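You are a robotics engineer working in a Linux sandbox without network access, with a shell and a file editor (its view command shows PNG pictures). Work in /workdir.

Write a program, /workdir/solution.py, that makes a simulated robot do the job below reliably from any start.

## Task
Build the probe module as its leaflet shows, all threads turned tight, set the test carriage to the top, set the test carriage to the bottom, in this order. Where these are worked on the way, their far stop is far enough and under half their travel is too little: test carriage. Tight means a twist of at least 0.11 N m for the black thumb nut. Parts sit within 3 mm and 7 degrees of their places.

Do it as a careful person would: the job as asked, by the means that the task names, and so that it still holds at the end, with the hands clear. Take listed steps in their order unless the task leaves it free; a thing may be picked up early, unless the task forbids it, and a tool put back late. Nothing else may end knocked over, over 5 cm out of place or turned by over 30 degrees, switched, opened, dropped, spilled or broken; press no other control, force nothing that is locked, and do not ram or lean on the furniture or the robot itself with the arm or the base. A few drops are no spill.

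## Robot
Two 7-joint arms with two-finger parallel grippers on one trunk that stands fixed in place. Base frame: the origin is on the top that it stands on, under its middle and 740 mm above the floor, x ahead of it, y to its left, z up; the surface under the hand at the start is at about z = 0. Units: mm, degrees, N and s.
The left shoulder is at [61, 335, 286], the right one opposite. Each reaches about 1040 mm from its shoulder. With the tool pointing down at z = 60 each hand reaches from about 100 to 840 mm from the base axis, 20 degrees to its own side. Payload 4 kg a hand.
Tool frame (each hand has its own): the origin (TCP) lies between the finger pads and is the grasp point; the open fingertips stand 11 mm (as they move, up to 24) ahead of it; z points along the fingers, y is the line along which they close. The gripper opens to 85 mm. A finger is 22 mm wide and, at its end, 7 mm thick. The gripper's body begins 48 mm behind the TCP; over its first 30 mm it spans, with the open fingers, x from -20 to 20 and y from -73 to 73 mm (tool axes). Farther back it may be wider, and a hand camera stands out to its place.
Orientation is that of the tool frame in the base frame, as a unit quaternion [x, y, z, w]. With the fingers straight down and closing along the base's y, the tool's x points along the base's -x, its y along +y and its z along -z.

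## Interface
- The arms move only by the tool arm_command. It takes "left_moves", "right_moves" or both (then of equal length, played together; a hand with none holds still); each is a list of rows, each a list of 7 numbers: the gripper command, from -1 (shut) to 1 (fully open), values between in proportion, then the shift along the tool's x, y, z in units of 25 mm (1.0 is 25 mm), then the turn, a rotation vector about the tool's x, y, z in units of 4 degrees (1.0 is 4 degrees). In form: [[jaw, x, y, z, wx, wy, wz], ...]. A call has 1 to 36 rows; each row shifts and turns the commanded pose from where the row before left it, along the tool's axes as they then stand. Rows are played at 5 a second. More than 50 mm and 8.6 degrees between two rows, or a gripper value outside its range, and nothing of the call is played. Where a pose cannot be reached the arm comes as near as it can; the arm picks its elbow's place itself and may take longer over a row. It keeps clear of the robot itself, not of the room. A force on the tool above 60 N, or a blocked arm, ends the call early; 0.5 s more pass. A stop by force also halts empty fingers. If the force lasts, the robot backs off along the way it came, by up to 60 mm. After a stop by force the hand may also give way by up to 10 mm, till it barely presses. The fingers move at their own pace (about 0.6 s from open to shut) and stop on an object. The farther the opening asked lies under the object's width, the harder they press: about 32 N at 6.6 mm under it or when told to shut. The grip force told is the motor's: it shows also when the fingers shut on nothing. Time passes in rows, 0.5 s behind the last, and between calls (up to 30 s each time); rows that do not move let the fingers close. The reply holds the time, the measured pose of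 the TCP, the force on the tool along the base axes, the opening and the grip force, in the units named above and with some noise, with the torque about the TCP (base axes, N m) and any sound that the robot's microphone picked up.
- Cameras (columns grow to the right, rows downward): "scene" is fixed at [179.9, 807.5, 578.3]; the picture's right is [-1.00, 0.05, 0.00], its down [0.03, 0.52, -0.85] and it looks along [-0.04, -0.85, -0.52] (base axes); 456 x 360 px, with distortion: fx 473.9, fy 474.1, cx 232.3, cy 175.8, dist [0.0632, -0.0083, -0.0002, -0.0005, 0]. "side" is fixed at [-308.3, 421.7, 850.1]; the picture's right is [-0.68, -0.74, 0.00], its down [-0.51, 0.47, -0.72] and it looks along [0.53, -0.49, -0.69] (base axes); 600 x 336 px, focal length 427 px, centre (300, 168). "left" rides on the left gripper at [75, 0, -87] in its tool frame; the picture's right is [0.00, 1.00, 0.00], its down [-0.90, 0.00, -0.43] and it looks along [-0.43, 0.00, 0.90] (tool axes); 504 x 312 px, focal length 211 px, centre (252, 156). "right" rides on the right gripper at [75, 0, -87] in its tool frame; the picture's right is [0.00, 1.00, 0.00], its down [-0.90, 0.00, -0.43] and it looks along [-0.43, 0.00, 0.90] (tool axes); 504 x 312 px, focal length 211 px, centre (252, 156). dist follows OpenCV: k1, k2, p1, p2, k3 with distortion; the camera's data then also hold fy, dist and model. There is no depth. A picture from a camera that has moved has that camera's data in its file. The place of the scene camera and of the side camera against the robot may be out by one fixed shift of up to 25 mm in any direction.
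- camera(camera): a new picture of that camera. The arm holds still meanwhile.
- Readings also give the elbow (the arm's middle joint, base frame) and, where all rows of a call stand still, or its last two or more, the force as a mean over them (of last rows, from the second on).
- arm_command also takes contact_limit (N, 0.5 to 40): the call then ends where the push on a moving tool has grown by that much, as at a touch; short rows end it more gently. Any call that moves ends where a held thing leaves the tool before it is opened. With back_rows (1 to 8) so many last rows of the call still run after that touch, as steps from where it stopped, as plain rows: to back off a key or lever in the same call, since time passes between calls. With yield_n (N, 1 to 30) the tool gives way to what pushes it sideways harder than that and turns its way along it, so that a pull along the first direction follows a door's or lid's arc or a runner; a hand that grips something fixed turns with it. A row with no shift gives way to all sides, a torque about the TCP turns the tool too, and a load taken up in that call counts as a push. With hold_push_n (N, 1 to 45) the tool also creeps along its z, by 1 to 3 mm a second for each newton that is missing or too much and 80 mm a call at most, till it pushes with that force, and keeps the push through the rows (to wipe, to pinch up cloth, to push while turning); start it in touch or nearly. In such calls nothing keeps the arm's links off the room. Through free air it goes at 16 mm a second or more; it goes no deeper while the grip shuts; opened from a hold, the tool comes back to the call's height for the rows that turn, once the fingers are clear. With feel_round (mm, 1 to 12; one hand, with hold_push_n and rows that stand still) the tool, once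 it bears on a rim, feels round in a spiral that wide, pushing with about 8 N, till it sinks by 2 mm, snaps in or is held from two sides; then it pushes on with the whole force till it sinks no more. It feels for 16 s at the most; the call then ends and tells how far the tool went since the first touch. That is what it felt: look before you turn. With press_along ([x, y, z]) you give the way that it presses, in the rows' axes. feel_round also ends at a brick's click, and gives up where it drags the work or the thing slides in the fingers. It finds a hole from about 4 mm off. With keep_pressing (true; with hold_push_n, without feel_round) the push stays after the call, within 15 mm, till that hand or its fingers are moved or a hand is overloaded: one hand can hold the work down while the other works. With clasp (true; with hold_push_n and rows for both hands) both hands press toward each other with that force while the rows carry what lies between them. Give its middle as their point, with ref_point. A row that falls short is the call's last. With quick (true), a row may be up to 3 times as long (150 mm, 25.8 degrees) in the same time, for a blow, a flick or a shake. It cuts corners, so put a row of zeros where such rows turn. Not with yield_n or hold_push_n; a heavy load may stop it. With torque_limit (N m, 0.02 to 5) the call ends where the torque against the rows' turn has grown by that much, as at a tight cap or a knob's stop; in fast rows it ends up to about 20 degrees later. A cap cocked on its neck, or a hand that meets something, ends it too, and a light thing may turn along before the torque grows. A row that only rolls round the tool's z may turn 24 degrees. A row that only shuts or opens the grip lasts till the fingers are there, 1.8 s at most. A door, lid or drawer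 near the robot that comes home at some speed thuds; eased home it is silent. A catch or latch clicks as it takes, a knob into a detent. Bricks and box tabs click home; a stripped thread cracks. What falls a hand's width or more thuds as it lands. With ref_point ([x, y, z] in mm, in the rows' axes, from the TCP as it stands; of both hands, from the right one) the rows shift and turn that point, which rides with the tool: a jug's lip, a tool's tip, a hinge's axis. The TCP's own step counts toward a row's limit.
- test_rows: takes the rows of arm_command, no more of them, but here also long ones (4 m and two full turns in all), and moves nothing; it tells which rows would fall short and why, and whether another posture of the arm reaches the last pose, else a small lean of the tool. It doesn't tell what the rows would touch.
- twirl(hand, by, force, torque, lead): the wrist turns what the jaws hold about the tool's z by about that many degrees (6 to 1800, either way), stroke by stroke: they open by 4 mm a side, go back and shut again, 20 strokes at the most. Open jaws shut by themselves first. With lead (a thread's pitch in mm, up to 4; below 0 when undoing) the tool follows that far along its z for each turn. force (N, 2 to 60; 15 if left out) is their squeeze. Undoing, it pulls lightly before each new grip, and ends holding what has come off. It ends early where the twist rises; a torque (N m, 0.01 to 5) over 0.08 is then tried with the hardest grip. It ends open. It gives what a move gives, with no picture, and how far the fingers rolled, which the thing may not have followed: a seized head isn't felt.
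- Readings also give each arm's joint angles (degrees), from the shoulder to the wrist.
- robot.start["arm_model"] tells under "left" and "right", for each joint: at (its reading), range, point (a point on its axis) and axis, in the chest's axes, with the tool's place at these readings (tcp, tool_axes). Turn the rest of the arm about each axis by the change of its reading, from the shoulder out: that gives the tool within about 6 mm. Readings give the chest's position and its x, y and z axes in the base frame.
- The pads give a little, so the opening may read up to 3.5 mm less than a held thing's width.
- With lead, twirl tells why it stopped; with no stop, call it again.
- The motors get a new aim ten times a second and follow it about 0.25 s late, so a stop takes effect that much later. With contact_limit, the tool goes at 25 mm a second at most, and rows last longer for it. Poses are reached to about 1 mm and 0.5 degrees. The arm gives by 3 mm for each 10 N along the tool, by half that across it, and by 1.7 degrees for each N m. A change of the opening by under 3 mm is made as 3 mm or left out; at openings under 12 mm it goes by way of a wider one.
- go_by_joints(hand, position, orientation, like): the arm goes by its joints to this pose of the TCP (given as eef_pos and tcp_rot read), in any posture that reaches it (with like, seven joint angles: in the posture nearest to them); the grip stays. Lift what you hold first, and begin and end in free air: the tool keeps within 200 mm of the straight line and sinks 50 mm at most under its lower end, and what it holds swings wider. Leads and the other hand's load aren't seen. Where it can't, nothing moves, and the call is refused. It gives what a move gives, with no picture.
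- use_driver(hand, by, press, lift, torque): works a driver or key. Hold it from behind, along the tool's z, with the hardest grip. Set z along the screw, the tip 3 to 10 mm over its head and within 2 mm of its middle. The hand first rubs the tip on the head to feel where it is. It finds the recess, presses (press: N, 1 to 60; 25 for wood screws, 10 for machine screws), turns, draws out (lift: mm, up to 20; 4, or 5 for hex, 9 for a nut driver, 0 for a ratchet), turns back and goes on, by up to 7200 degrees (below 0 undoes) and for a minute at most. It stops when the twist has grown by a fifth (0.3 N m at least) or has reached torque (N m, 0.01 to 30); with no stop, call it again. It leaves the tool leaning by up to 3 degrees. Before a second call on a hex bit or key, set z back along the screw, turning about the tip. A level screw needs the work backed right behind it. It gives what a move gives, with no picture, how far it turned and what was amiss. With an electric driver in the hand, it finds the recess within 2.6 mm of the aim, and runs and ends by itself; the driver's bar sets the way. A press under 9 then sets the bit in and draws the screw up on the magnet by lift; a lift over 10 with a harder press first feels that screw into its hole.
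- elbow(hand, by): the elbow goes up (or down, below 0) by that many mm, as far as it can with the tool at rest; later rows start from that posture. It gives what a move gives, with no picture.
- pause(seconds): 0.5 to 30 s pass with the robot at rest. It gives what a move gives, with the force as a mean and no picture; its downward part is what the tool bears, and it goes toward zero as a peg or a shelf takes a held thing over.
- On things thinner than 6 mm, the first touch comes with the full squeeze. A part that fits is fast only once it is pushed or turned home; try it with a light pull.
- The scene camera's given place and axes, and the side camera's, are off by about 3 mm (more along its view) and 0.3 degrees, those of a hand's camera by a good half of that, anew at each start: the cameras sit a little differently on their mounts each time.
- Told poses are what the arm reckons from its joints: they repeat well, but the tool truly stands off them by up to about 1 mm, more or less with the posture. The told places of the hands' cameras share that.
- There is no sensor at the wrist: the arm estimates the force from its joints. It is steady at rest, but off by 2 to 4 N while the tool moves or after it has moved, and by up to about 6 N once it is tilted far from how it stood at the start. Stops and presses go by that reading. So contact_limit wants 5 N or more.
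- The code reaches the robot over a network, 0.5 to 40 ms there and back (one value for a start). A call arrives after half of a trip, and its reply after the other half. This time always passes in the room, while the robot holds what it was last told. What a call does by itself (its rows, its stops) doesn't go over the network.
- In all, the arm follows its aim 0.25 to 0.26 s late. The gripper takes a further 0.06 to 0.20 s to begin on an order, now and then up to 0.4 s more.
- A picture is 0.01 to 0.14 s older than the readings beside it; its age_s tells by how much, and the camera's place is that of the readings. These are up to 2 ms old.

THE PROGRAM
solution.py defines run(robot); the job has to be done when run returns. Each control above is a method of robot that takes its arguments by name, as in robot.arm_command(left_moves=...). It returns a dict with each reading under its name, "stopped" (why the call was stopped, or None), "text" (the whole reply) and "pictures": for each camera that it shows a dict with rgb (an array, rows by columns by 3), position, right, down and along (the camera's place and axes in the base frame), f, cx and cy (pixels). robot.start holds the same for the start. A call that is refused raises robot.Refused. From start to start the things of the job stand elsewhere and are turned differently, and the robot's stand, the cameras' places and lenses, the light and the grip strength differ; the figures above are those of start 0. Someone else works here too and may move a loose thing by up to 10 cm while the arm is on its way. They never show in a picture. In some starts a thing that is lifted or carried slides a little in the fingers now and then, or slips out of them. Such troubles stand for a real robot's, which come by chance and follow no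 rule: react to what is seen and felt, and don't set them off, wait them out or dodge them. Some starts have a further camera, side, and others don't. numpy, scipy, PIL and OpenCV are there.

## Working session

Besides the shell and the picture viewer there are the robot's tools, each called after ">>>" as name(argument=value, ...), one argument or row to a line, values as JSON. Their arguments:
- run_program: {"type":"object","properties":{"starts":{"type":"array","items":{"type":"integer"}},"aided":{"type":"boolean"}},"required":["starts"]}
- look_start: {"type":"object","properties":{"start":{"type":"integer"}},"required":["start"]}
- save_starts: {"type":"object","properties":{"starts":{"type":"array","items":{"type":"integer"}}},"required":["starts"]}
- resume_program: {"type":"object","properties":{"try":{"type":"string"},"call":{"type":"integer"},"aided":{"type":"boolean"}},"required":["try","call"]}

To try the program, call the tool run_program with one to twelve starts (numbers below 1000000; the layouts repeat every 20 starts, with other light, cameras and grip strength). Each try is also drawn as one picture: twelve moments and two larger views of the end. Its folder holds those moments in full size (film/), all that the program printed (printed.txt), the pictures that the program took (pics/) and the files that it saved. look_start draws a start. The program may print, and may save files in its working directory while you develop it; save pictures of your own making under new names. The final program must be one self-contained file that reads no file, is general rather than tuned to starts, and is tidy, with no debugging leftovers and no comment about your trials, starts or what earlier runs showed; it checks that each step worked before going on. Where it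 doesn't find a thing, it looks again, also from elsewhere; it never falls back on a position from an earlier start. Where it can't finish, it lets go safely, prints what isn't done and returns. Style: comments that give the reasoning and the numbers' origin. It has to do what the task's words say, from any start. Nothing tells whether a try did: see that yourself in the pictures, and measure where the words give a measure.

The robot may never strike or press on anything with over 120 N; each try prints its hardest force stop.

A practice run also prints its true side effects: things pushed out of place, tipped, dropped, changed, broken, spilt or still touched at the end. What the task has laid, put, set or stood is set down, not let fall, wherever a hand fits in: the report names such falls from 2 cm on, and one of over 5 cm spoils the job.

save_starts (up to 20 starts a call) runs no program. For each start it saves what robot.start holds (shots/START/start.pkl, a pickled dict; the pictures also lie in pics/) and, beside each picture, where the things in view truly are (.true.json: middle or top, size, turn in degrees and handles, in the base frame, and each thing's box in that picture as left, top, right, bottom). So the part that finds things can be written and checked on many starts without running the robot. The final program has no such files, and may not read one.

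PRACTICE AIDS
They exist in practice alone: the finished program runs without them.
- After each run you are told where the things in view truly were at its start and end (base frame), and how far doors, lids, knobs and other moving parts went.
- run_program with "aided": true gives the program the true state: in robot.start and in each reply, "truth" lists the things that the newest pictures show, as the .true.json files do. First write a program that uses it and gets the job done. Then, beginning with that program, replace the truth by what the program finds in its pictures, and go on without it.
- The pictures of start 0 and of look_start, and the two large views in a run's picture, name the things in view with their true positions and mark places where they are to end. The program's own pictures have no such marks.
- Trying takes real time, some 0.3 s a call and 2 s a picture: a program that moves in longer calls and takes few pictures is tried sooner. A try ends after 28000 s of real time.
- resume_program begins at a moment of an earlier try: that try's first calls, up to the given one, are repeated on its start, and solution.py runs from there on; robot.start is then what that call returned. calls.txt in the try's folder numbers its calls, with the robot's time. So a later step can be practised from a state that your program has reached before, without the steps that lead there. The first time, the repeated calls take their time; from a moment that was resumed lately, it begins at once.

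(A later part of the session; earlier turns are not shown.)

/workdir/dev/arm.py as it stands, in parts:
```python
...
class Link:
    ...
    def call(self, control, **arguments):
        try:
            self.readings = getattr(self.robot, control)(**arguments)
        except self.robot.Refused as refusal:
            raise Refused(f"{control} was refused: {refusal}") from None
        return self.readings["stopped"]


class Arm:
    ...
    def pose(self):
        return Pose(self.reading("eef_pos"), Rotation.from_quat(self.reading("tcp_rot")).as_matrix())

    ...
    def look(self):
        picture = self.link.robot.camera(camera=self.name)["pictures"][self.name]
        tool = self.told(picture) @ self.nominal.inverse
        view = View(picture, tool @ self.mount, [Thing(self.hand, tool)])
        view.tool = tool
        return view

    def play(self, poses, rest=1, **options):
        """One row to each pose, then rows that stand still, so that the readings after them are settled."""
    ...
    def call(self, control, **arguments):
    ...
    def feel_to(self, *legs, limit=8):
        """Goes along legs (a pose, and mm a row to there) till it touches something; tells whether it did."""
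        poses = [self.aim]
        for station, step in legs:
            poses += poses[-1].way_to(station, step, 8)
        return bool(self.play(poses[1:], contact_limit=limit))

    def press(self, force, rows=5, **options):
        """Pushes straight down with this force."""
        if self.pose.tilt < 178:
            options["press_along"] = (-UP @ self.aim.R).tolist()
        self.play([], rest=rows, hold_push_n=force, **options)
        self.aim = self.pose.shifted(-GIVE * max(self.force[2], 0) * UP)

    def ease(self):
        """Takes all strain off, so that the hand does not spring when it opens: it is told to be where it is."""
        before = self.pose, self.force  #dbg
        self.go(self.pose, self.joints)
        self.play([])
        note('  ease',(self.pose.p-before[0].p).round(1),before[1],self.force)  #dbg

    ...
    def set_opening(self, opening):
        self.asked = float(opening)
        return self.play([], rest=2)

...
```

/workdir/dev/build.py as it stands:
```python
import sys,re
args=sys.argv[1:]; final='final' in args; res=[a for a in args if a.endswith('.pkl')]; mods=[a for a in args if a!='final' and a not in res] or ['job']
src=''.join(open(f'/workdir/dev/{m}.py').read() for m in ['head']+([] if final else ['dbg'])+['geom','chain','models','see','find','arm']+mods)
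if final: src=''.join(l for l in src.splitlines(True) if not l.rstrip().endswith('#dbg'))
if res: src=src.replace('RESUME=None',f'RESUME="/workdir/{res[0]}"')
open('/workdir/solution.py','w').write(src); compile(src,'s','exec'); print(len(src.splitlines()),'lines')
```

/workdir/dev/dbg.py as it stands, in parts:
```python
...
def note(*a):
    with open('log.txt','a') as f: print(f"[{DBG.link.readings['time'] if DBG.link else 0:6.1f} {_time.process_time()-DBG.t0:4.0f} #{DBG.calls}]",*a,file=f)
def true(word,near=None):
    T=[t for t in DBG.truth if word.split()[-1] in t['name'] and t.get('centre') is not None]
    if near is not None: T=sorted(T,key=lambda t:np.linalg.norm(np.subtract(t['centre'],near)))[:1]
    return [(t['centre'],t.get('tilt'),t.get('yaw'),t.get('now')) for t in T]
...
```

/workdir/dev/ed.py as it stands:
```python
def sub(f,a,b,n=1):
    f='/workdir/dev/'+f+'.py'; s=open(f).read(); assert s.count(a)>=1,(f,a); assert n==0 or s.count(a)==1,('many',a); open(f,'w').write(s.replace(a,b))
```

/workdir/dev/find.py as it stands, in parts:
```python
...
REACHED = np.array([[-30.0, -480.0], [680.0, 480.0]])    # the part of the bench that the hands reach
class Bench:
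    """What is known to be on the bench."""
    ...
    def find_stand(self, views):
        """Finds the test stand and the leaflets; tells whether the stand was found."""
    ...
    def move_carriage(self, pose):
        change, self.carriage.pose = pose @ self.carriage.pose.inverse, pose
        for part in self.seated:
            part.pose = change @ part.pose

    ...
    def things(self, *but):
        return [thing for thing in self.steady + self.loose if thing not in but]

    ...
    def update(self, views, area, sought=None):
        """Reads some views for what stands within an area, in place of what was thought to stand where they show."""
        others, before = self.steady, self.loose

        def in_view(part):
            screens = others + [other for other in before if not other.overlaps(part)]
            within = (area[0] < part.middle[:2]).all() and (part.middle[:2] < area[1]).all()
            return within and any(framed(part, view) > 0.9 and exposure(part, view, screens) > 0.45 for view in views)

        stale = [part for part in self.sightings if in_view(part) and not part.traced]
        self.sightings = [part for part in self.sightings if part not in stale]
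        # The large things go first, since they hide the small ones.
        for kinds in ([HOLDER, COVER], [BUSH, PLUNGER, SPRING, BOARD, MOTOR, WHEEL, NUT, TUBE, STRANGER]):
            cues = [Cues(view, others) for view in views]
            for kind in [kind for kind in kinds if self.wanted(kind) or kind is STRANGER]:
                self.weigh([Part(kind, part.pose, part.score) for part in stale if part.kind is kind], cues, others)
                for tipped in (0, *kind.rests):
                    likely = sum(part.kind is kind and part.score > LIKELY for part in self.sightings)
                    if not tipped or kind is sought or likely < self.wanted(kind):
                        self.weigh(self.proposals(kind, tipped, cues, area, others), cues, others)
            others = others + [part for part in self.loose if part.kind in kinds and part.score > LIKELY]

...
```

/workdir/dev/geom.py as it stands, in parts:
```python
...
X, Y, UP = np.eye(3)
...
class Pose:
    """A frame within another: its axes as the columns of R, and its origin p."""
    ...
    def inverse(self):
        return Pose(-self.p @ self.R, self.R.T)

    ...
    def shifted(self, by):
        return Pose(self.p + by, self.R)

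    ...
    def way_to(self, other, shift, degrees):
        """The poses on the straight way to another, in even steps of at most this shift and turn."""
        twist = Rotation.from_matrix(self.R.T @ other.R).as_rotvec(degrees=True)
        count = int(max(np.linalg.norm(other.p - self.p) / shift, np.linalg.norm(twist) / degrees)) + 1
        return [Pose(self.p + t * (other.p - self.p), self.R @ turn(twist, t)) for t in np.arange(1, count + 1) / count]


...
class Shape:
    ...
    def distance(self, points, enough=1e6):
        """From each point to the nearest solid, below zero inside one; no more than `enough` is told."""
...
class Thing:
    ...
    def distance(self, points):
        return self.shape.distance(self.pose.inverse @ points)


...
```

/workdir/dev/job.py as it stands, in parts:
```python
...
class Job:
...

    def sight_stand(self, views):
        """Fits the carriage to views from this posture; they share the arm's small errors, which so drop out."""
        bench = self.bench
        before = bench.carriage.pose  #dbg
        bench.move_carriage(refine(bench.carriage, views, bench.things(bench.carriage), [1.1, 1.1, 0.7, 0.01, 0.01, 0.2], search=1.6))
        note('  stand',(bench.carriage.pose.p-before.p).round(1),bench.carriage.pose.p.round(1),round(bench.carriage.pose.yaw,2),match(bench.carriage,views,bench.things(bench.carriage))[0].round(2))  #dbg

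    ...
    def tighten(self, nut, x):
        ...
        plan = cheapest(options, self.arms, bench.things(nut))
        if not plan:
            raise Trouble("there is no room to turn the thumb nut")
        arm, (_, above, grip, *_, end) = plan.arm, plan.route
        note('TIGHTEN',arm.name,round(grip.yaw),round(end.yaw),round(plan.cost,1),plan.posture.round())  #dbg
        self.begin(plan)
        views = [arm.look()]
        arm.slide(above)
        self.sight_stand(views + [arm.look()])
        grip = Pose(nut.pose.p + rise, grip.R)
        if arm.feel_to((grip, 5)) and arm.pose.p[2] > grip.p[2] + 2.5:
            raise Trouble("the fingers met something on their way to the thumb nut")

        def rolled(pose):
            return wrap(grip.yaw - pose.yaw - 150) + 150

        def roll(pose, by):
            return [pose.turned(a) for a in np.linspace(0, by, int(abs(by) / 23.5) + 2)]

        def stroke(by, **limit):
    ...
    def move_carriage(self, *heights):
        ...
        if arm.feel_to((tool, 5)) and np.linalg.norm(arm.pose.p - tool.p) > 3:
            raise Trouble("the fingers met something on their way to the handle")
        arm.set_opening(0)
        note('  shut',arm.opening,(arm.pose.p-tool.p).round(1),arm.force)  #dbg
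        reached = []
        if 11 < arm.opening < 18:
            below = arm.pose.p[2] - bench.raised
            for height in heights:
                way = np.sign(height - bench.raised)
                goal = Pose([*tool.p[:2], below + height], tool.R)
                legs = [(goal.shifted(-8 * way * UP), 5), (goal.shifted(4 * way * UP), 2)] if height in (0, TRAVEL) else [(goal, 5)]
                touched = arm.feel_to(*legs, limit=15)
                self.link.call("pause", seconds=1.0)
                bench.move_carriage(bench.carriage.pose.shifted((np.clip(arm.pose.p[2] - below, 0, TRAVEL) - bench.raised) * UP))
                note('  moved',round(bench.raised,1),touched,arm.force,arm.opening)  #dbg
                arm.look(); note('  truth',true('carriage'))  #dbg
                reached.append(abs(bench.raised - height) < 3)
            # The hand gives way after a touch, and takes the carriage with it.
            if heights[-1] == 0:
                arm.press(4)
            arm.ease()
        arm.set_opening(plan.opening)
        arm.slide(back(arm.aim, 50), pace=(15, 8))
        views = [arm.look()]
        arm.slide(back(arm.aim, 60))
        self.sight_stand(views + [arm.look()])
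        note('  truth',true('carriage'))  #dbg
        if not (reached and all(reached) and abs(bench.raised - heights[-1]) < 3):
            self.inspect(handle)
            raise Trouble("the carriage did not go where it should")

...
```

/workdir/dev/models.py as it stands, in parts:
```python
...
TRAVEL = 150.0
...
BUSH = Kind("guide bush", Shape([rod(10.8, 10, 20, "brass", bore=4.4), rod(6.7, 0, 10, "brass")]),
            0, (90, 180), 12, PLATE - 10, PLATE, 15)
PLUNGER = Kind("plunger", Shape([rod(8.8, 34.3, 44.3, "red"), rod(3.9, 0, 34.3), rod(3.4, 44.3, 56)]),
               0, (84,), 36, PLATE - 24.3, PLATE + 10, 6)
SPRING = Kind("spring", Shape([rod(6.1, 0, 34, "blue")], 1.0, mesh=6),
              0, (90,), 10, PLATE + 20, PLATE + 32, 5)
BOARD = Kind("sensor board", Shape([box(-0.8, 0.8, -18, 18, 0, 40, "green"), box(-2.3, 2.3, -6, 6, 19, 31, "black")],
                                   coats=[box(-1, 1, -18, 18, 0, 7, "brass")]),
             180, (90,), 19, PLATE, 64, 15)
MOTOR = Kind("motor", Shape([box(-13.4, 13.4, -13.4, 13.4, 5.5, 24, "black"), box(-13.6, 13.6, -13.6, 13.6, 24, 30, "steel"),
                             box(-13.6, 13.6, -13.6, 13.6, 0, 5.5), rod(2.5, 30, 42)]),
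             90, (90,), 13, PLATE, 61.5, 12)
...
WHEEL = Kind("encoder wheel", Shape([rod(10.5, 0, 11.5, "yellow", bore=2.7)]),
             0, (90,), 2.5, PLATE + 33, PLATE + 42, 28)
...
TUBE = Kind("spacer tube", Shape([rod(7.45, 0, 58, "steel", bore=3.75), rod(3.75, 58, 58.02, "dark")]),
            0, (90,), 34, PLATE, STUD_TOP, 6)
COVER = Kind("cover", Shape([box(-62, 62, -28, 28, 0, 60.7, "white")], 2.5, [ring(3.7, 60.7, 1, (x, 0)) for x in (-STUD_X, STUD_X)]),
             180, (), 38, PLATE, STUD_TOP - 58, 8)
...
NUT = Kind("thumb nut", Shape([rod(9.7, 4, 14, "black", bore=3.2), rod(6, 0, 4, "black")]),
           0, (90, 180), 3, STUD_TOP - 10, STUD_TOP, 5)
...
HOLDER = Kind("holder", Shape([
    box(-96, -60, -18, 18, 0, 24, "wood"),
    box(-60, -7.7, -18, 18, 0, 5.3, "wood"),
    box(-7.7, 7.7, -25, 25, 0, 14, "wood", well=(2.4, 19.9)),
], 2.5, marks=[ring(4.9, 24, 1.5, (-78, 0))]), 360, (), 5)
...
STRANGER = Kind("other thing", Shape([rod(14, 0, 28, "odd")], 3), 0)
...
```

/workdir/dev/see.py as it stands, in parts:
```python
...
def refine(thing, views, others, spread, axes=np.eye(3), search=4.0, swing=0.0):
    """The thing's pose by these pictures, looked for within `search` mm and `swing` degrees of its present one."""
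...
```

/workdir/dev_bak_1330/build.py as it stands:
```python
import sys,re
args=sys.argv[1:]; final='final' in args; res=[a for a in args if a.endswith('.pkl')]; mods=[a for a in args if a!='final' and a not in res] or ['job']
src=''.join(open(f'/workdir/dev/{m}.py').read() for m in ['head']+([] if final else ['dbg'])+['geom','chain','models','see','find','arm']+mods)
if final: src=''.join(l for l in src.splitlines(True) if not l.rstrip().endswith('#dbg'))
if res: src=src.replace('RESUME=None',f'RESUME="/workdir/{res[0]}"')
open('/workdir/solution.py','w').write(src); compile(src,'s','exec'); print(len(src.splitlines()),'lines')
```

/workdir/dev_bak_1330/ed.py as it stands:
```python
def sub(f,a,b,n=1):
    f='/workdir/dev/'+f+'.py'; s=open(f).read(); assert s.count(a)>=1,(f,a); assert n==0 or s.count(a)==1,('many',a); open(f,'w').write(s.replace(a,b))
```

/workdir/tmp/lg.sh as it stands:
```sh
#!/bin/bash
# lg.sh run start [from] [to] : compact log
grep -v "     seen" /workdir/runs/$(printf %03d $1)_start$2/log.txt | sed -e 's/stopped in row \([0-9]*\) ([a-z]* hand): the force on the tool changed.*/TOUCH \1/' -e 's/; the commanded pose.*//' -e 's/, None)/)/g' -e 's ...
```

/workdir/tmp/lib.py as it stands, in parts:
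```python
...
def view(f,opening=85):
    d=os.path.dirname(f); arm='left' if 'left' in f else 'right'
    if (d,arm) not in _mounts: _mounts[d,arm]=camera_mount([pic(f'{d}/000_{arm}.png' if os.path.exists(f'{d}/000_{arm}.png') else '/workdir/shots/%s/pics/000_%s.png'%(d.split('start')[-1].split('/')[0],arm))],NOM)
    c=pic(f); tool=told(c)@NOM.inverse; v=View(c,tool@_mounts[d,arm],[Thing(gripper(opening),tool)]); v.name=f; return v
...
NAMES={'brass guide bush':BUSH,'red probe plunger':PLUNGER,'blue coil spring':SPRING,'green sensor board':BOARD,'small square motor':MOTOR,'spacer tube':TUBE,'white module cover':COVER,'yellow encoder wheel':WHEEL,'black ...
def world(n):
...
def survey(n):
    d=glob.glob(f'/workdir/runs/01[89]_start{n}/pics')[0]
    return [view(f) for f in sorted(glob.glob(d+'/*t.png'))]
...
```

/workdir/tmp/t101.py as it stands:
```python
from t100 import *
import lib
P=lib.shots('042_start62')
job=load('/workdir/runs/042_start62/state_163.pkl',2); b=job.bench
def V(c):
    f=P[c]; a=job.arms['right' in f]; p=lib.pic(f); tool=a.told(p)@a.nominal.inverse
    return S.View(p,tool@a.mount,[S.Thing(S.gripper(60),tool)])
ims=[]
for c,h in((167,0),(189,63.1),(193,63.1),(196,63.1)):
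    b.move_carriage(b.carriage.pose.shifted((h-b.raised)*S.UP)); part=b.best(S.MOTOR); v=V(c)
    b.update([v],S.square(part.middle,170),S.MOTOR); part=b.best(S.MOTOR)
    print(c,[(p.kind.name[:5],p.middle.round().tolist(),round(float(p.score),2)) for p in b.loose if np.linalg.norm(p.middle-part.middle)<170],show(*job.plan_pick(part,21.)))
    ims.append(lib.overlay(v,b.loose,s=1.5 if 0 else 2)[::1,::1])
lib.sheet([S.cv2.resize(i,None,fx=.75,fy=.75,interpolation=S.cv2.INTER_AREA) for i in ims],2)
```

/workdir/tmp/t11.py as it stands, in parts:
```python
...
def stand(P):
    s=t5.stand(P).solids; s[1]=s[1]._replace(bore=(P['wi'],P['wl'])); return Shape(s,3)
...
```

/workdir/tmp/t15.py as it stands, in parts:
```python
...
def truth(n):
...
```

View /workdir/tmp/a.png

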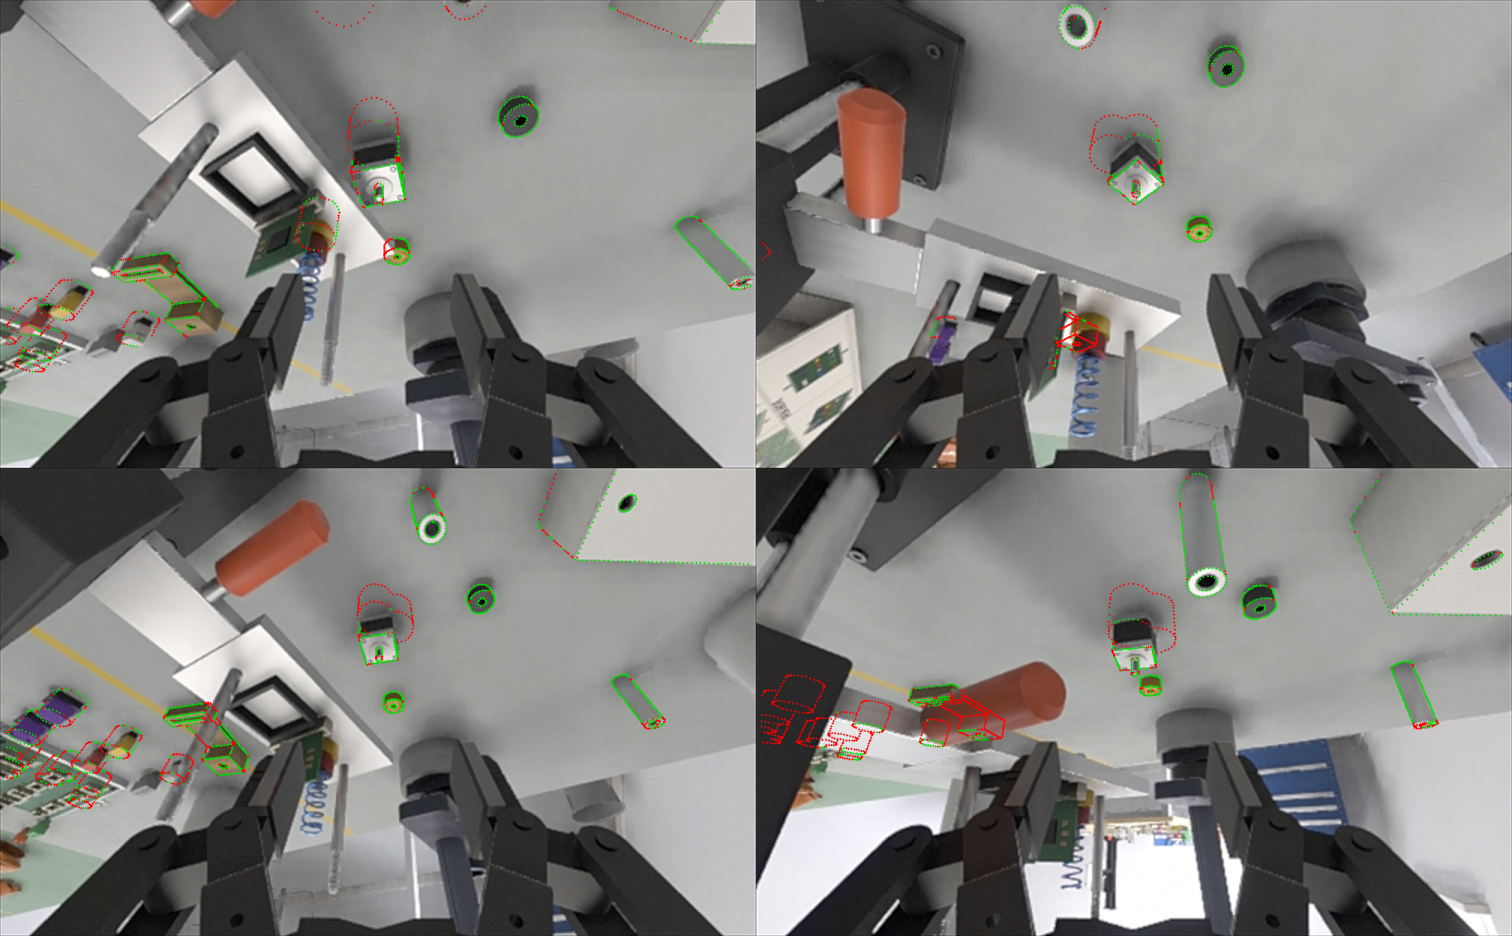

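```bash
cd /workdir && cat > /tmp/e.py <<'EOF'
from ed import sub
sub('find', '''        # The large things go first, since they hide the small ones.
        for kinds in ([HOLDER, COVER], [BUSH, PLUNGER, SPRING, BOARD, MOTOR, WHEEL, NUT, TUBE, STRANGER]):
''', '''        # The large things go first, since they hide the small ones; what is left unexplained after that is somebody else's.
        for kinds in ([HOLDER, COVER], [BUSH, PLUNGER, SPRING, BOARD, MOTOR, WHEEL, NUT, TUBE], [STRANGER]):
''')
sub('job', '''    def sight_stand(self, views):
        """Fits the carriage to views from this posture; they share the arm's small errors, which so drop out."""
        bench = self.bench
        before = bench.carriage.pose  #dbg
        bench.move_carriage(refine(bench.carriage, views, bench.things(bench.carriage), [1.1, 1.1, 0.7, 0.01, 0.01, 0.2], search=1.6))
''', '''    def sight_stand(self, views, moved=False):
        """Fits the carriage to views from this posture; they share the arm's small errors, which so drop out.

        If it has just been moved from here, only its height is in doubt.
        """
        bench = self.bench
        spread, search = ([0.3, 0.3, 4], 9) if moved else ([1.1, 1.1, 0.7], 1.6)
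        before = bench.carriage.pose  #dbg
        bench.move_carriage(refine(bench.carriage, views, bench.things(bench.carriage), [*spread, 0.01, 0.01, 0.2], search=search))
''')
sub('job', '''                way = np.sign(height - bench.raised)
                goal = Pose([*tool.p[:2], below + height], tool.R)
                legs = [(goal.shifted(-8 * way * UP), 5), (goal.shifted(4 * way * UP), 2)] if height in (0, TRAVEL) else [(goal, 5)]
                touched = arm.feel_to(*legs, limit=15)
                self.link.call("pause", seconds=1.0)
                bench.move_carriage(bench.carriage.pose.shifted((np.clip(arm.pose.p[2] - below, 0, TRAVEL) - bench.raised) * UP))
                note('  moved',round(bench.raised,1),touched,arm.force,arm.opening)  #dbg
                arm.look(); note('  truth',true('carriage'))  #dbg
                reached.append(abs(bench.raised - height) < 3)
            # The hand gives way after a touch, and takes the carriage with it.
            if heights[-1] == 0:
                arm.press(4)
            arm.ease()
        arm.set_opening(plan.opening)
''', '''                goal, beyond = Pose([*tool.p[:2], below + height], tool.R), {0: -UP, TRAVEL: UP}.get(height, 0 * UP)
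                # After a touch the hand gives way and takes the carriage along, so a stop is not felt for:
                # the hand is sent 4 mm past it, which presses with about 13 N.
                if not arm.feel_to((goal.shifted(-6 * beyond), 5), limit=15):
                    arm.play(arm.aim.way_to(goal.shifted(4 * beyond), 2, 8), rest=5)
                bench.move_carriage(bench.carriage.pose.shifted((np.clip(arm.pose.p[2] - below, 0, TRAVEL) - bench.raised) * UP))
                note('  moved',round(bench.raised,1),round(arm.pose.p[2]-below,1),arm.force,arm.opening)  #dbg
                arm.look(); note('  truth',true('carriage'))  #dbg
                reached.append(abs(bench.raised - height) < 3)
        arm.set_opening(plan.opening)
''')
sub('job', '''        self.sight_stand(views + [arm.look()])
        note('  truth',true('carriage'))  #dbg
        if not (reached and all(reached) and abs(bench.raised - heights[-1]) < 3):
''', '''        self.sight_stand(views + [arm.look()], moved=True)
        note('  truth',true('carriage'))  #dbg
        if not (reached and all(reached) and abs(bench.raised - heights[-1]) < (3.5 if heights[-1] else 2.2)):
''')
EOF
cd dev && PYTHONPATH=. python /tmp/e.py && cd .. && python dev/build.py && cd tmp && export OMP_NUM_THREADS=1 OPENBLAS_NUM_THREADS=1 && python t101.py && cat t26.py && grep -n "def way_to" -A8 ../dev/geom.py
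```

```text
2462 lines
167 [('thumb', [204.0, -119.0, 7.0], 0.88), ('thumb', [325.0, -111.0, 7.0], 0.86), ('encod', [133.0, -3.0, 6.0], 0.8), ('space', [285.0, -107.0, 29.0], 0.74), ('motor', [215.0, -33.0, 21.0], 0.64), ('other', [198.0, 29.0, 14.0], 0.42), ('other', [230.0, -46.0, 14.0], 0.42), ('other', [305.0, -69.0, 14.0], 0.17)] NONE
189 [('thumb', [325.0, -111.0, 7.0], 0.86), ('thumb', [204.0, -119.0, 7.0], 0.81), ('encod', [133.0, -3.0, 6.0], 0.79), ('space', [285.0, -107.0, 29.0], 0.74), ('motor', [215.0, -33.0, 21.0], 0.59)] left yaw 74 lean 25 open 41 cost 16.7 tipped 0
193 [('thumb', [325.0, -111.0, 7.0], 0.86), ('thumb', [204.0, -118.0, 7.0], 0.86), ('encod', [132.0, -3.0, 6.0], 0.78), ('space', [286.0, -106.0, 29.0], 0.7), ('motor', [215.0, -33.0, 21.0], 0.62)] left yaw 71 lean 25 open 41 cost 16.7 tipped 0
196 [('thumb', [325.0, -111.0, 7.0], 0.86), ('thumb', [205.0, -118.0, 7.0], 0.82), ('space', [286.0, -106.0, 29.0], 0.77), ('encod', [132.0, -3.0, 6.0], 0.73), ('motor', [215.0, -33.0, 21.0], 0.63)] left yaw 71 lean 25 open 41 cost 16.7 tipped 0
from lib import *
import resource
cv2.setNumThreads(1)
for n in map(int,sys.argv[1:]):
    W=world(n); V=survey(n); T=truth(n); t0=time.time()
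    B=Bench(W['fixed'][2:3]+W['fixed'][5:]); B.find_stand(V); t1=time.time(); B.update(V,REACHED); pickle.dump([(p.kind.name,p.pose.p,p.pose.R,p.score) for p in B.sightings],open(f'sight{n}.pkl','wb'))
    json.dump(dict(parts=[t['centre'] for t in T if t['name'] in NAMES],leaflets=[(t.pose.p.tolist(),t.pose.R.tolist()) for t in B.fixed if t.shape is LEAFLET]),open(f'leaf{n}.json','w'))
    L=B.loose; out=[]; cnt={}
    for p in L:
        if p.kind is STRANGER: continue
        cnt[p.kind.name]=cnt.get(p.kind.name,0)+1
        d=[np.linalg.norm((p.middle-x['centre'])[:2]) for x in T]; i=int(np.argmin(d)); ok=(NAMES.get(T[i]['name']) is p.kind or p.kind is HOLDER) and d[i]<5
        spare=cnt[p.kind.name]>B.wanted(p.kind)
        if not ok or spare or p.pose.tilt>3 or p.score<.36 or (p.kind is BOARD and abs(wrap(p.pose.yaw-W['holder'].yaw))>5): out.append(f"{'' if ok else 'FALSE '}{'spare ' if spare else ''}{p.kind.name} {p.middle.round().astype(int).tolist()} t{p.pose.tilt:.0f} {p.score:.2f}")
    miss=[k.name for k in NAMES.values() if cnt.get(k.name,0)<B.wanted(k)]
    print(n,(B.stand.p-W['S'].p).round(1),len(B.fixed),'strangers',sum(p.kind is STRANGER for p in L),'MISS',miss,out,round(t1-t0),round(time.time()-t1),'s',resource.getrusage(0).ru_maxrss//1000,flush=True)
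73:    def way_to(self, other, shift, degrees):
74-        """The poses on the straight way to another, in even steps of at most this shift and turn."""
75-        twist = Rotation.from_matrix(self.R.T @ other.R).as_rotvec(degrees=True)
76-        count = int(max(np.linalg.norm(other.p - self.p) / shift, np.linalg.norm(twist) / degrees)) + 1
77-        return [Pose(self.p + t * (other.p - self.p), self.R @ turn(twist, t)) for t in np.arange(1, count + 1) / count]
78-
79-
80-Solid = namedtuple("Solid", "centre half round bore paint axes")
81-
```

```bash
cd /workdir && cat > /tmp/e.py <<'EOF'
from ed import sub
sub('find', '''        """The share of sharp edges about each pixel of the bare bench."""
        return cv2.blur(np.linalg.norm(self.view.grain, axis=2) ** 3 * self.bare ** 4, (7, 7))
''', '''        """The share of sharp edges about each pixel of the bare bench, without the rims of the known things."""
        return cv2.blur(np.linalg.norm(self.view.grain, axis=2) ** 3 * cv2.erode(self.bare, np.ones((5, 5))) ** 4, (7, 7))
''')
EOF
cd dev && PYTHONPATH=. python /tmp/e.py && cd .. && python dev/build.py && cd tmp && export OMP_NUM_THREADS=1 OPENBLAS_NUM_THREADS=1 && python t101.py | cut -c150- && cat > t102.py <<'EOF'
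from lib import *
cv2.setNumThreads(1)
for n in map(int,sys.argv[1:]):
    W=world(n); V=survey(n); T=truth(n)
    B=Bench(W['fixed'][2:3]+W['fixed'][5:]); B.find_stand(V); B.update(V,REACHED)
    L=B.loose; ST=[p for p in L if p.kind is STRANGER]
    others=[t for t in T if t['name'] not in NAMES and t.get('centre') and not any(w in t['name'] for w in('holder','leaflet','carriage'))]
    print(n,'false in our zone',[(B.stand.inverse@p.middle).round().tolist() for p in ST if (B.stand.inverse@p.middle)[1]<265],'neigh',[(t['name'][-8:],int(t['centre'][1]-B.stand.p[1]),round(min(float(p.distance(np.array(t['centre'],float))) for p in L))) for t in others],flush=True)
EOF
(python t102.py 0 1 2 3 4 5 6 7 8 9 > /tmp/o1 & python t102.py 10 11 12 13 14 15 16 17 18 19 > /tmp/o2; wait; cat /tmp/o1 /tmp/o2 | cut -c1-260)
```

```text
2462 lines
], 0.74), ('motor', [215.0, -33.0, 21.0], 0.64), ('other', [198.0, 29.0, 14.0], 0.42), ('other', [230.0, -46.0, 14.0], 0.42), ('other', [305.0, -69.0, 14.0], 0.17)] NONE
0], 0.74), ('motor', [215.0, -33.0, 21.0], 0.59)] left yaw 74 lean 25 open 41 cost 16.7 tipped 0
0], 0.7), ('motor', [215.0, -33.0, 21.0], 0.62)] left yaw 71 lean 25 open 41 cost 16.7 tipped 0
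0], 0.73), ('motor', [215.0, -33.0, 21.0], 0.63)] left yaw 71 lean 25 open 41 cost 16.7 tipped 0
0 false in our zone [] neigh [('r driver', 299, -9), ('e module', 299, -12)]
1 false in our zone [] neigh []
2 false in our zone [] neigh [('r driver', 300, -8), ('e module', 300, -12), ('r driver', 365, -8)]
3 false in our zone [] neigh [('r driver', 300, -7), ('e module', 300, -12)]
4 false in our zone [] neigh []
5 false in our zone [] neigh [('r driver', 300, -8), ('e module', 300, -10), ('r driver', 365, -8)]
6 false in our zone [] neigh [('r driver', 299, -8), ('e module', 299, -12)]
7 false in our zone [] neigh [('r driver', 299, -9), ('e module', 299, -12)]
8 false in our zone [] neigh [('r driver', 299, -10), ('e module', 299, -12), ('r driver', 364, -8)]
9 false in our zone [] neigh [('e module', 299, -10), ('r driver', 299, -7)]
10 false in our zone [[-360.0, 229.0, 14.0]] neigh [('r driver', 300, -8), ('e module', 300, -12)]
11 false in our zone [[-302.0, 223.0, 14.0]] neigh [('r driver', 300, -6), ('e module', 300, -10)]
12 false in our zone [] neigh []
13 false in our zone [] neigh [('r driver', 299, -9), ('e module', 299, -9)]
14 false in our zone [] neigh [('r driver', 298, -8), ('e module', 298, -12)]
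15 false in our zone [] neigh [('e module', 299, -12), ('r driver', 299, -8)]
16 false in our zone [] neigh [('e module', 299, -12), ('r driver', 299, -8)]
17 false in our zone [] neigh [('r driver', 300, -6), ('e module', 300, -12), ('ety link', 300, 56)]
18 false in our zone [] neigh [('r driver', 300, -8), ('e module', 300, -8)]
19 false in our zone [[-361.0, 230.0, 14.0], [-356.0, 205.0, 14.0], [-336.0, 225.0, 14.0]] neigh [('r driver', 299, -9)]
```

>>> run_program(
  starts=[55,59],
  aided=true,
)

```text
start 55: the program ran to its end; ended at 339 s after 176 calls; force stops 0; side effects: none; picture: runs/043_start55/film.png
truly, at the start (base frame, mm): brass guide bush middle [271.0, -8.0, 10.0], turned 32.0 degrees; red probe plunger middle [285.0, 46.0, 28.0], turned 78.0 degrees; blue coil spring middle [287.0, -165.0, 17.0], turned -60.0 degrees; green sensor board middle [317.0, 176.0, 20.0], turned -122.0 degrees; small square motor middle [429.0, 112.0, 21.0], turned 146.0 degrees; spacer tube middle [157.0, -50.0, 29.0], turned 175.0 degrees; spacer tube middle [368.0, -156.0, 29.0], turned 172.0 degrees; white module cover middle [343.0, -343.0, 30.0], turned -177.0 degrees; yellow encoder wheel middle [428.0, -125.0, 6.0], turned 15.0 degrees; black thumb nut middle [154.0, -230.0, 7.0], turned 27.0 degrees; black thumb nut middle [455.0, -243.0, 7.0], turned 129.0 degrees; test carriage middle [415.0, 3.0, 63.0], slid to 0.0 (shut 0.0, open 150.0); probe module leaflet middle [626.0, -252.0, 133.0], turned -93.0 degrees; purple motor driver middle [405.0, 305.0, 13.0], turned -90.0 degrees; wooden parts holder middle [280.0, 199.0, 12.0], turned -122.0 degrees; yellow fuse module middle [335.0, 305.0, 14.0], turned -90.0 degrees
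truly, at the end (base frame, mm): brass guide bush middle [321.0, 5.0, 141.0], turned -69.0 degrees; red probe plunger middle [186.0, 86.0, 28.0], turned -176.0 degrees; blue coil spring middle [287.0, -165.0, 17.0], turned -60.0 degrees; green sensor board middle [317.0, 176.0, 20.0], turned -122.0 degrees; small square motor middle [429.0, 112.0, 21.0], turned 146.0 degrees; spacer tube middle [157.0, -50.0, 29.0], turned 175.0 degrees; spacer tube middle [368.0, -156.0, 29.0], turned 172.0 degrees; white module cover middle [343.0, -343.0, 30.0], turned -177.0 degrees; yellow encoder wheel middle [428.0, -125.0, 6.0], turned 15.0 degrees; black thumb nut middle [154.0, -230.0, 7.0], turned 27.0 degrees; black thumb nut middle [455.0, -243.0, 7.0], turned 129.0 degrees; test carriage middle [415.0, 3.0, 149.0], slid to 86.3 (shut 0.0, open 150.0)
truly, parts that move: test carriage slides from 0 (shut) to 150 (open) mm: 0 at the start, 0 to 135.2 on the way, 86.3 at the end
Stopped, because the right arm was stopped: stopped (right hand): the arm was blocked (hand on something outside); the commanded pose is now the measured one. Not done: the plunger, the spring, the sensor board, the motor, the encoder wheel, the spacer tube, the spacer tube, the cover, the thumb nut, the thumb nut, the carriage's run to the top and the bottom.

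start 59: the program ran to its end; ended at 1258 s after 705 calls; force stops 0; side effects: none; picture: runs/043_start59/film.png
truly, at the start (base frame, mm): brass guide bush middle [389.0, 36.0, 10.0], turned -15.0 degrees; red probe plunger middle [105.0, 25.0, 28.0], turned 8.0 degrees; blue coil spring middle [260.0, -194.0, 17.0], turned -96.0 degrees; green sensor board middle [392.0, 251.0, 20.0], turned -126.0 degrees; small square motor middle [205.0, -38.0, 21.0], turned -159.0 degrees; spacer tube middle [473.0, -132.0, 29.0], turned 120.0 degrees; spacer tube middle [139.0, -247.0, 29.0], turned -10.0 degrees; white module cover middle [218.0, 57.0, 30.0], turned -88.0 degrees; yellow encoder wheel middle [189.0, -248.0, 6.0], turned 81.0 degrees; black thumb nut middle [339.0, -235.0, 7.0], turned -142.0 degrees; black thumb nut middle [231.0, -323.0, 7.0], turned -78.0 degrees; test carriage middle [415.0, 53.0, 63.0], slid to 0.0 (shut 0.0, open 150.0); probe module leaflet middle [622.0, -210.0, 133.0], turned -93.0 degrees
truly, at the end (base frame, mm): red probe plunger middle [321.0, 55.0, 59.0], turned 8.0 degrees; blue coil spring middle [322.0, 54.0, 92.0], turned -51.0 degrees; green sensor board middle [342.0, 55.0, 75.0], turned -90.0 degrees; small square motor middle [366.0, 55.0, 76.0], turned 90.0 degrees; spacer tube middle [296.0, 55.0, 84.0], turned 165.0 degrees; spacer tube middle [394.0, 55.0, 84.0], turned 166.0 degrees; white module cover middle [346.0, 56.0, 86.0], turned -90.0 degrees; yellow encoder wheel middle [366.0, 55.0, 94.0], turned 110.0 degrees; black thumb nut middle [394.0, 55.0, 123.0], turned -163.0 degrees; black thumb nut middle [296.0, 55.0, 123.0], turned -131.0 degrees; test carriage middle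 [415.0, 53.0, 63.0], slid to 0.2 (shut 0.0, open 150.0)
truly, parts that move: test carriage slides from 0 (shut) to 150 (open) mm: 0 at the start, 0 to 150 on the way, 0.2 at the end
```

```bash
cd /workdir && W=230 tmp/lg.sh 43 55 | grep -v "head pan" | grep -v "in hand\| ease \|\] grip " | tail -64
```

```text
276#128] shut 18.0 21.0 [0. 0. 0.3] [0.4 -0.8 2.9]
276#130] > arm_command stops so far: 1
279#131] > arm_command stops so far: 1
280#132] PLACE plunger yaw 5 cost 5.4 [38. 30. -28. 89. 15. 64. 115.]
280#133] > go_by_joints stops so far: 1
282#134] > arm_command stops so far: 1
283#136] > arm_command stops so far: 2 | stopped in row 3 (right hand): the arm was blocked (hand on something outside)
285#136] TROUBLE the right arm was stopped: stopped in row 3 (right hand): the arm was blocked (hand on something outside)
285#136] back off [[321., 49., 212.]]
285#137] > arm_command stops so far: 2
286#137] ASIDE [187. 85. 61.] -12 0 [73. 27. -0. 102. 0. 50. 95.]
286#138] > go_by_joints stops so far: 3 | stopped (right hand): the arm was blocked (hand on something outside)
288#138] TROUBLE the right arm was stopped: stopped (right hand): the arm was blocked (hand on something outside)
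288#138] back off [[310., 53., 177.]]
288#139] > arm_command stops so far: 3
289#139] ASIDE [187. 86. 61.] 18 0 [53. 30. -29. 102. 18. 52. 108.]
289#140] > go_by_joints stops so far: 4 | stopped (right hand): the arm was blocked
290#140] TROUBLE the right arm was stopped: stopped (right hand): the arm was blocked
290#140] back off [[286., 71., 161.]]
290#141] > arm_command stops so far: 4
291#141] resync [2.5 -1. 0.1]
291#142] > arm_command stops so far: 4
292#142] ASIDE [187. 86. 61.] 48 0 [73. 27. -0. 102. 0. 51. 155.]
292#143] > go_by_joints stops so far: 4
294#144] > arm_command stops so far: 4
295#145] ASIDE [187. 86. 61.] 48 0 [73. 27. -0. 102. 0. 51. 155.]
295#146] > arm_command stops so far: 4
298#147] > arm_command stops so far: 4 | TOUCH 9
300#147] down [-0.5 0. 0.1] [0.9 -0.1 1.2]
300#148] > go_by_joints stops so far: 4
301#149] > arm_command stops so far: 4
302#150] > arm_command stops so far: 4
303#151] > arm_command stops so far: 4
305#151] PLAN plunger [186.2 85.9 28. ] 0 103 0.42 right yaw 46 lean 0 open 32 cost 2.7 tipped None [73. 25. -0. 100. 0. 55. 153.] [([187, 86, 117], 1, -179.0)]
305#152] > go_by_joints stops so far: 4
306#153] > arm_command stops so far: 4
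307#154] PLAN plunger [186.2 85.9 28. ] 0 103 0.42 right yaw 46 lean 0 open 32 cost 2.6 tipped None [73. 25. -0. 100. 0. 55. 153.] [([187, 86, 28], 0, -179.0)]
307#155] > arm_command stops so far: 4
310#156] near 0.67 [] [0.61] [187.7 86.9 28. ] 0.0 103.0 [([187, 86, 28], 0, -179.0)]
310#157] > arm_command stops so far: 4
311#158] > arm_command stops so far: 4
313#159] > arm_command stops so far: 4
315#159] shut 18.0 20.9 [-0. -0.1 -0.2] [0.6 -0.8 1.2]
315#161] > arm_command stops so far: 4
317#162] > arm_command stops so far: 4
318#163] PLACE plunger yaw 18 cost 5.8 [47. 17. -0. 107. 0. 57. 151.]
318#164] > go_by_joints stops so far: 4
320#165] > go_by_joints stops so far: 5 | stopped (right hand): the arm was blocked (hand on something outside)
321#165] TROUBLE the right arm was stopped: stopped (right hand): the arm was blocked (hand on something outside)
321#165] back off [[294., 31., 218.]]
321#166] > arm_command stops so far: 5
322#166] ASIDE [187. 86. 60.] 49 0 [73. 27. -0. 102. 0. 50. 156.]
322#167] > go_by_joints stops so far: 5
324#168] > arm_command stops so far: 5
325#169] ASIDE [187. 86. 60.] 49 0 [73. 27. -0. 102. 0. 50. 156.]
325#170] > arm_command stops so far: 5
327#171] > arm_command stops so far: 5 | TOUCH 10
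330#171] down [-0.4 0.1 -0.1] [0.5 -0.2 1. ]
330#172] > go_by_joints stops so far: 5
331#173] > arm_command stops so far: 5
331#174] > arm_command stops so far: 5
332#175] > arm_command stops so far: 5
335#176] > go_by_joints stops so far: 5
339#176] END 10
```

View /workdir/runs/043_start55/film.png

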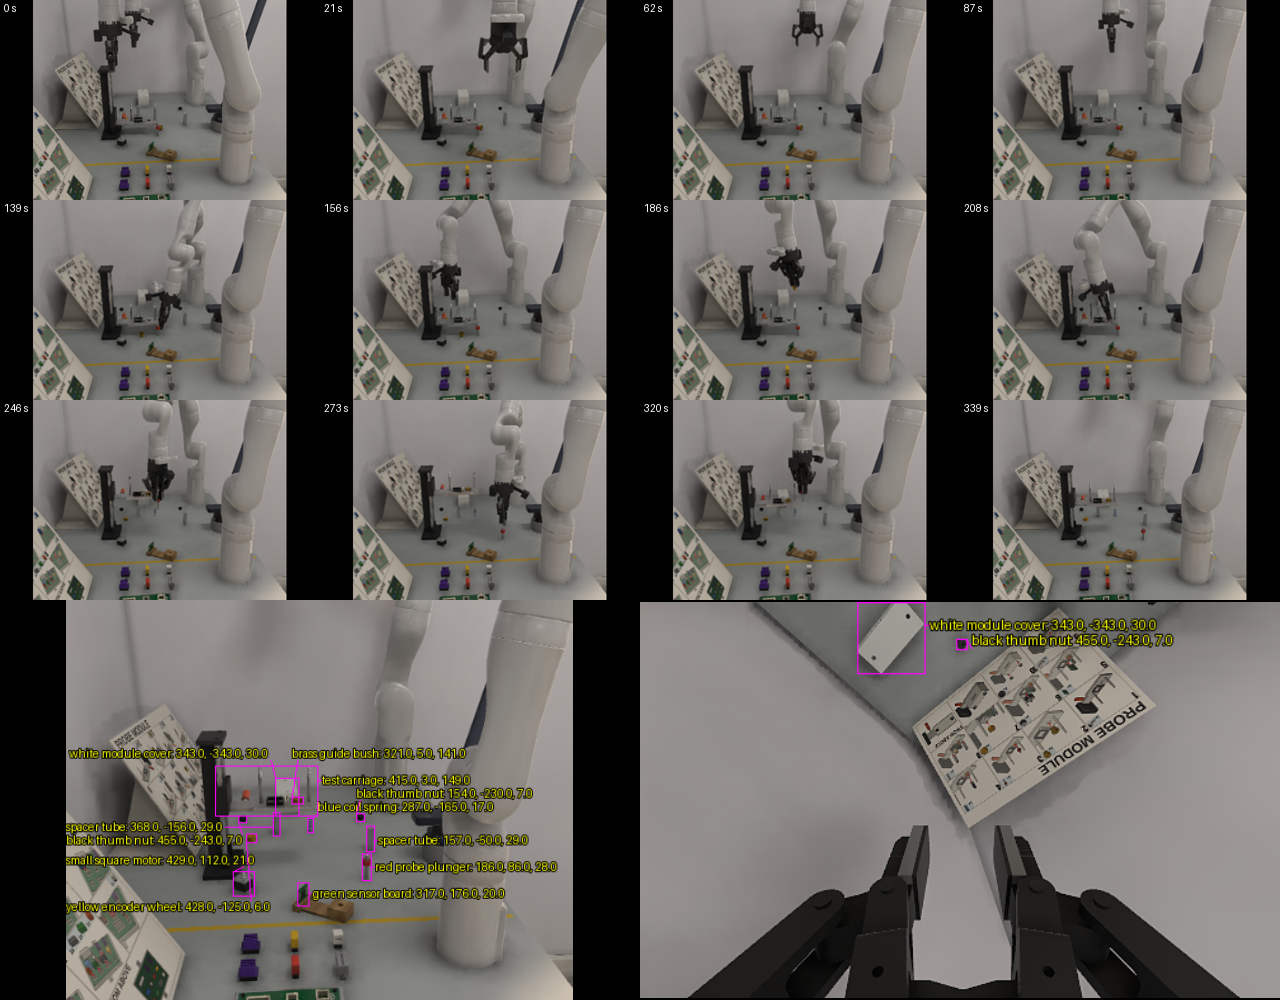

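```bash
cd /workdir && W=200 tmp/lg.sh 43 55 | grep -v "head pan\|stops so far: [0-9]*$" | grep -v "in hand\|\] grip " | sed -n '/^1[0-9][0-9]#/,/^27[0-9]#/p' | head -70
```

```text
132#41] PLAN guide bush [271. -6.1 10. ] 0 0 0.76 right yaw 179 lean 15 open 36 cost 17.9 tipped None [73. 18. -0. 120. 23. 40. -91.] [([271, -8, 10], 0, 32.0)]
135#43] near 0.67 [0.14 0.14 0.51 0.15 0.2 ] [0.62] [271.8 -6.1 10. ] 0.0 0.0 [([271, -8, 10], 0, 32.0)]
140#46] shut 0.0 16.6 [0. 0.1 0. ] [0.8 -1.3 1.9]
144#48] INSPECT [272. -6. 10.] right 120 40 8.1
151#52] INSPECT [426. -124. 10.] right -150 0 5.6
156#55] INSPECT [311. 6. 0.] right -90 40 7.6
164#59] PLAN guide bush [351.4 51. 10. ] 0 0 0.66 right yaw -91 lean 15 open 36 cost 13.9 tipped None [59. 44. -0. 72. 8. 78. 28.] [([353, 49, 10], 0, 30.0)]
171#63] PLAN guide bush [352.7 51.1 10. ] 0 0 0.79 right yaw -87 lean 15 open 36 cost 14.7 tipped None [60. 44. -0. 72. 8. 77. 30.] [([353, 49, 10], 0, 30.0)]
174#65] near 0.78 [0. 0.06 0.5 0.04 0.2 ] [0.76] [352.6 51. 10. ] 0.0 -0.0 [([353, 49, 10], 0, 30.0)]
179#68] shut 22.0 20.6 [0.6 -0.1 0.4] [-0.1 1.1 0.5]
182#72] PLACE guide bush yaw -177 cost 7.8 [39. 27. -0. 98. -9. 68. -31.]
189#78] stand [-1.1 0.7 -0.5] [345.4 6.9 -0.5] 0.08 0.81
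190#80] > arm_command TOUCH 23
195#80] insert [0.6 0.1 11.4] [-0.3 -1. 0.5]
198#81] nudge [0.7 0.2 11.4] [-1.3 -2.3 6.8]
198#82] > arm_command the right tool went since the first touch: [-3.8, -2.8, -6.1] | stopped in row 3 (right hand): it sank and bears again, or is held from two sides
207#82] feel [-3.2 -2.3 5.2] [0.6 1.1 0.3]
209#84] ease [0. 0. 0.2] [0.6 1.1 0.3] [0.7 0.6 0.6]
209#85] > arm_command the right tool went since the first touch: [2.9, 0.3, -6.5] | stopped in row 3 (right hand): it sank and bears again, or is held from two sides
216#85] feel [-0.3 -2. -1.1] [-0.2 -0.6 1.5]
218#87] ease [0. 0. 0.] [-0.2 -0.6 1.5] [0. -0.7 0.4]
219#88] press [-0.3 -1.9 -1.3] [-2. -3.5 15.2]
221#90] ease [0. -0.1 0.2] [-2. -3.5 15.2] [-0.3 -1. 1. ]
227#95] CHECK guide bush [0. 0. -1.] 0.85 0.85 else [0.7 0. 5. ] 0.34 [-0.1 -0.4 -0.2] right -150 [321. 6.8 54.5] [([321, 5, 55], 0, -69.0)]
227#95] STEP 10
227#95] PLAN plunger [284.5 47.1 28. ] 0 0 0.58 right yaw -59 lean 0 open 32 cost 6.2 tipped None [59. 25. -0. 99. 0. 56. 62.] [([285, 46, 28], 0, 78.0)]
234#98] PLAN plunger [284.6 48.1 28. ] 0 0 0.75 right yaw -61 lean 0 open 32 cost 3.8 tipped None [59. 25. -0. 99. 0. 56. 59.] [([285, 46, 28], 0, 78.0)]
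237#100] near 0.67 [0.11 0.12 0.25 0.14] [0.59] [285. 46.9 28. ] 0.0 -0.0 [([285, 46, 28], 0, 78.0)]
241#103] shut 18.0 20.9 [-1.8 -0.7 0.7] [-1.7 -1.6 0.8]
244#105] resync [-1.9 -0. -1.9]
246#108] PLACE plunger yaw -1 cost 4.6 [56. 27. -0. 90. 0. 63. 122.]
250#110] > arm_command stops so far: 1 | stopped in row 2 (right hand): the arm was blocked (hand on something outside)
251#110] TROUBLE the right arm was stopped: stopped in row 2 (right hand): the arm was blocked (hand on something outside)
251#110] back off [[272., 43., 203.]]
252#111] ASIDE [186. 86. 61.] -27 0 [73. 27. -0. 102. 0. 51. 80.]
256#114] ASIDE [186. 86. 61.] -27 0 [73. 27. -0. 102. 0. 51. 80.]
259#116] > arm_command stops so far: 1 | TOUCH 11
262#116] down [0.2 -0.1 -0.1] [0.9 -0.3 1.5]
263#118] ease [0. 0. 0.] [0.9 -0.3 1.5] [0.8 -0.3 1.5]
267#120] PLAN plunger [186.4 85.8 28. ] 0 34 0.42 right yaw -21 lean 0 open 32 cost 2.9 tipped None [73. 25. -0. 100. 0. 55. 86.] [([187, 86, 118], 2, 113.0)]
269#123] PLAN plunger [186.4 85.8 28. ] 0 34 0.42 right yaw -21 lean 0 open 32 cost 2.8 tipped None [73. 25. -0. 100. 0. 55. 86.] [([187, 86, 28], 0, 113.0)]
272#125] near 0.66 [] [0.59] [187.5 87.2 28. ] 0.0 34.0 [([187, 86, 28], 0, 113.0)]
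```

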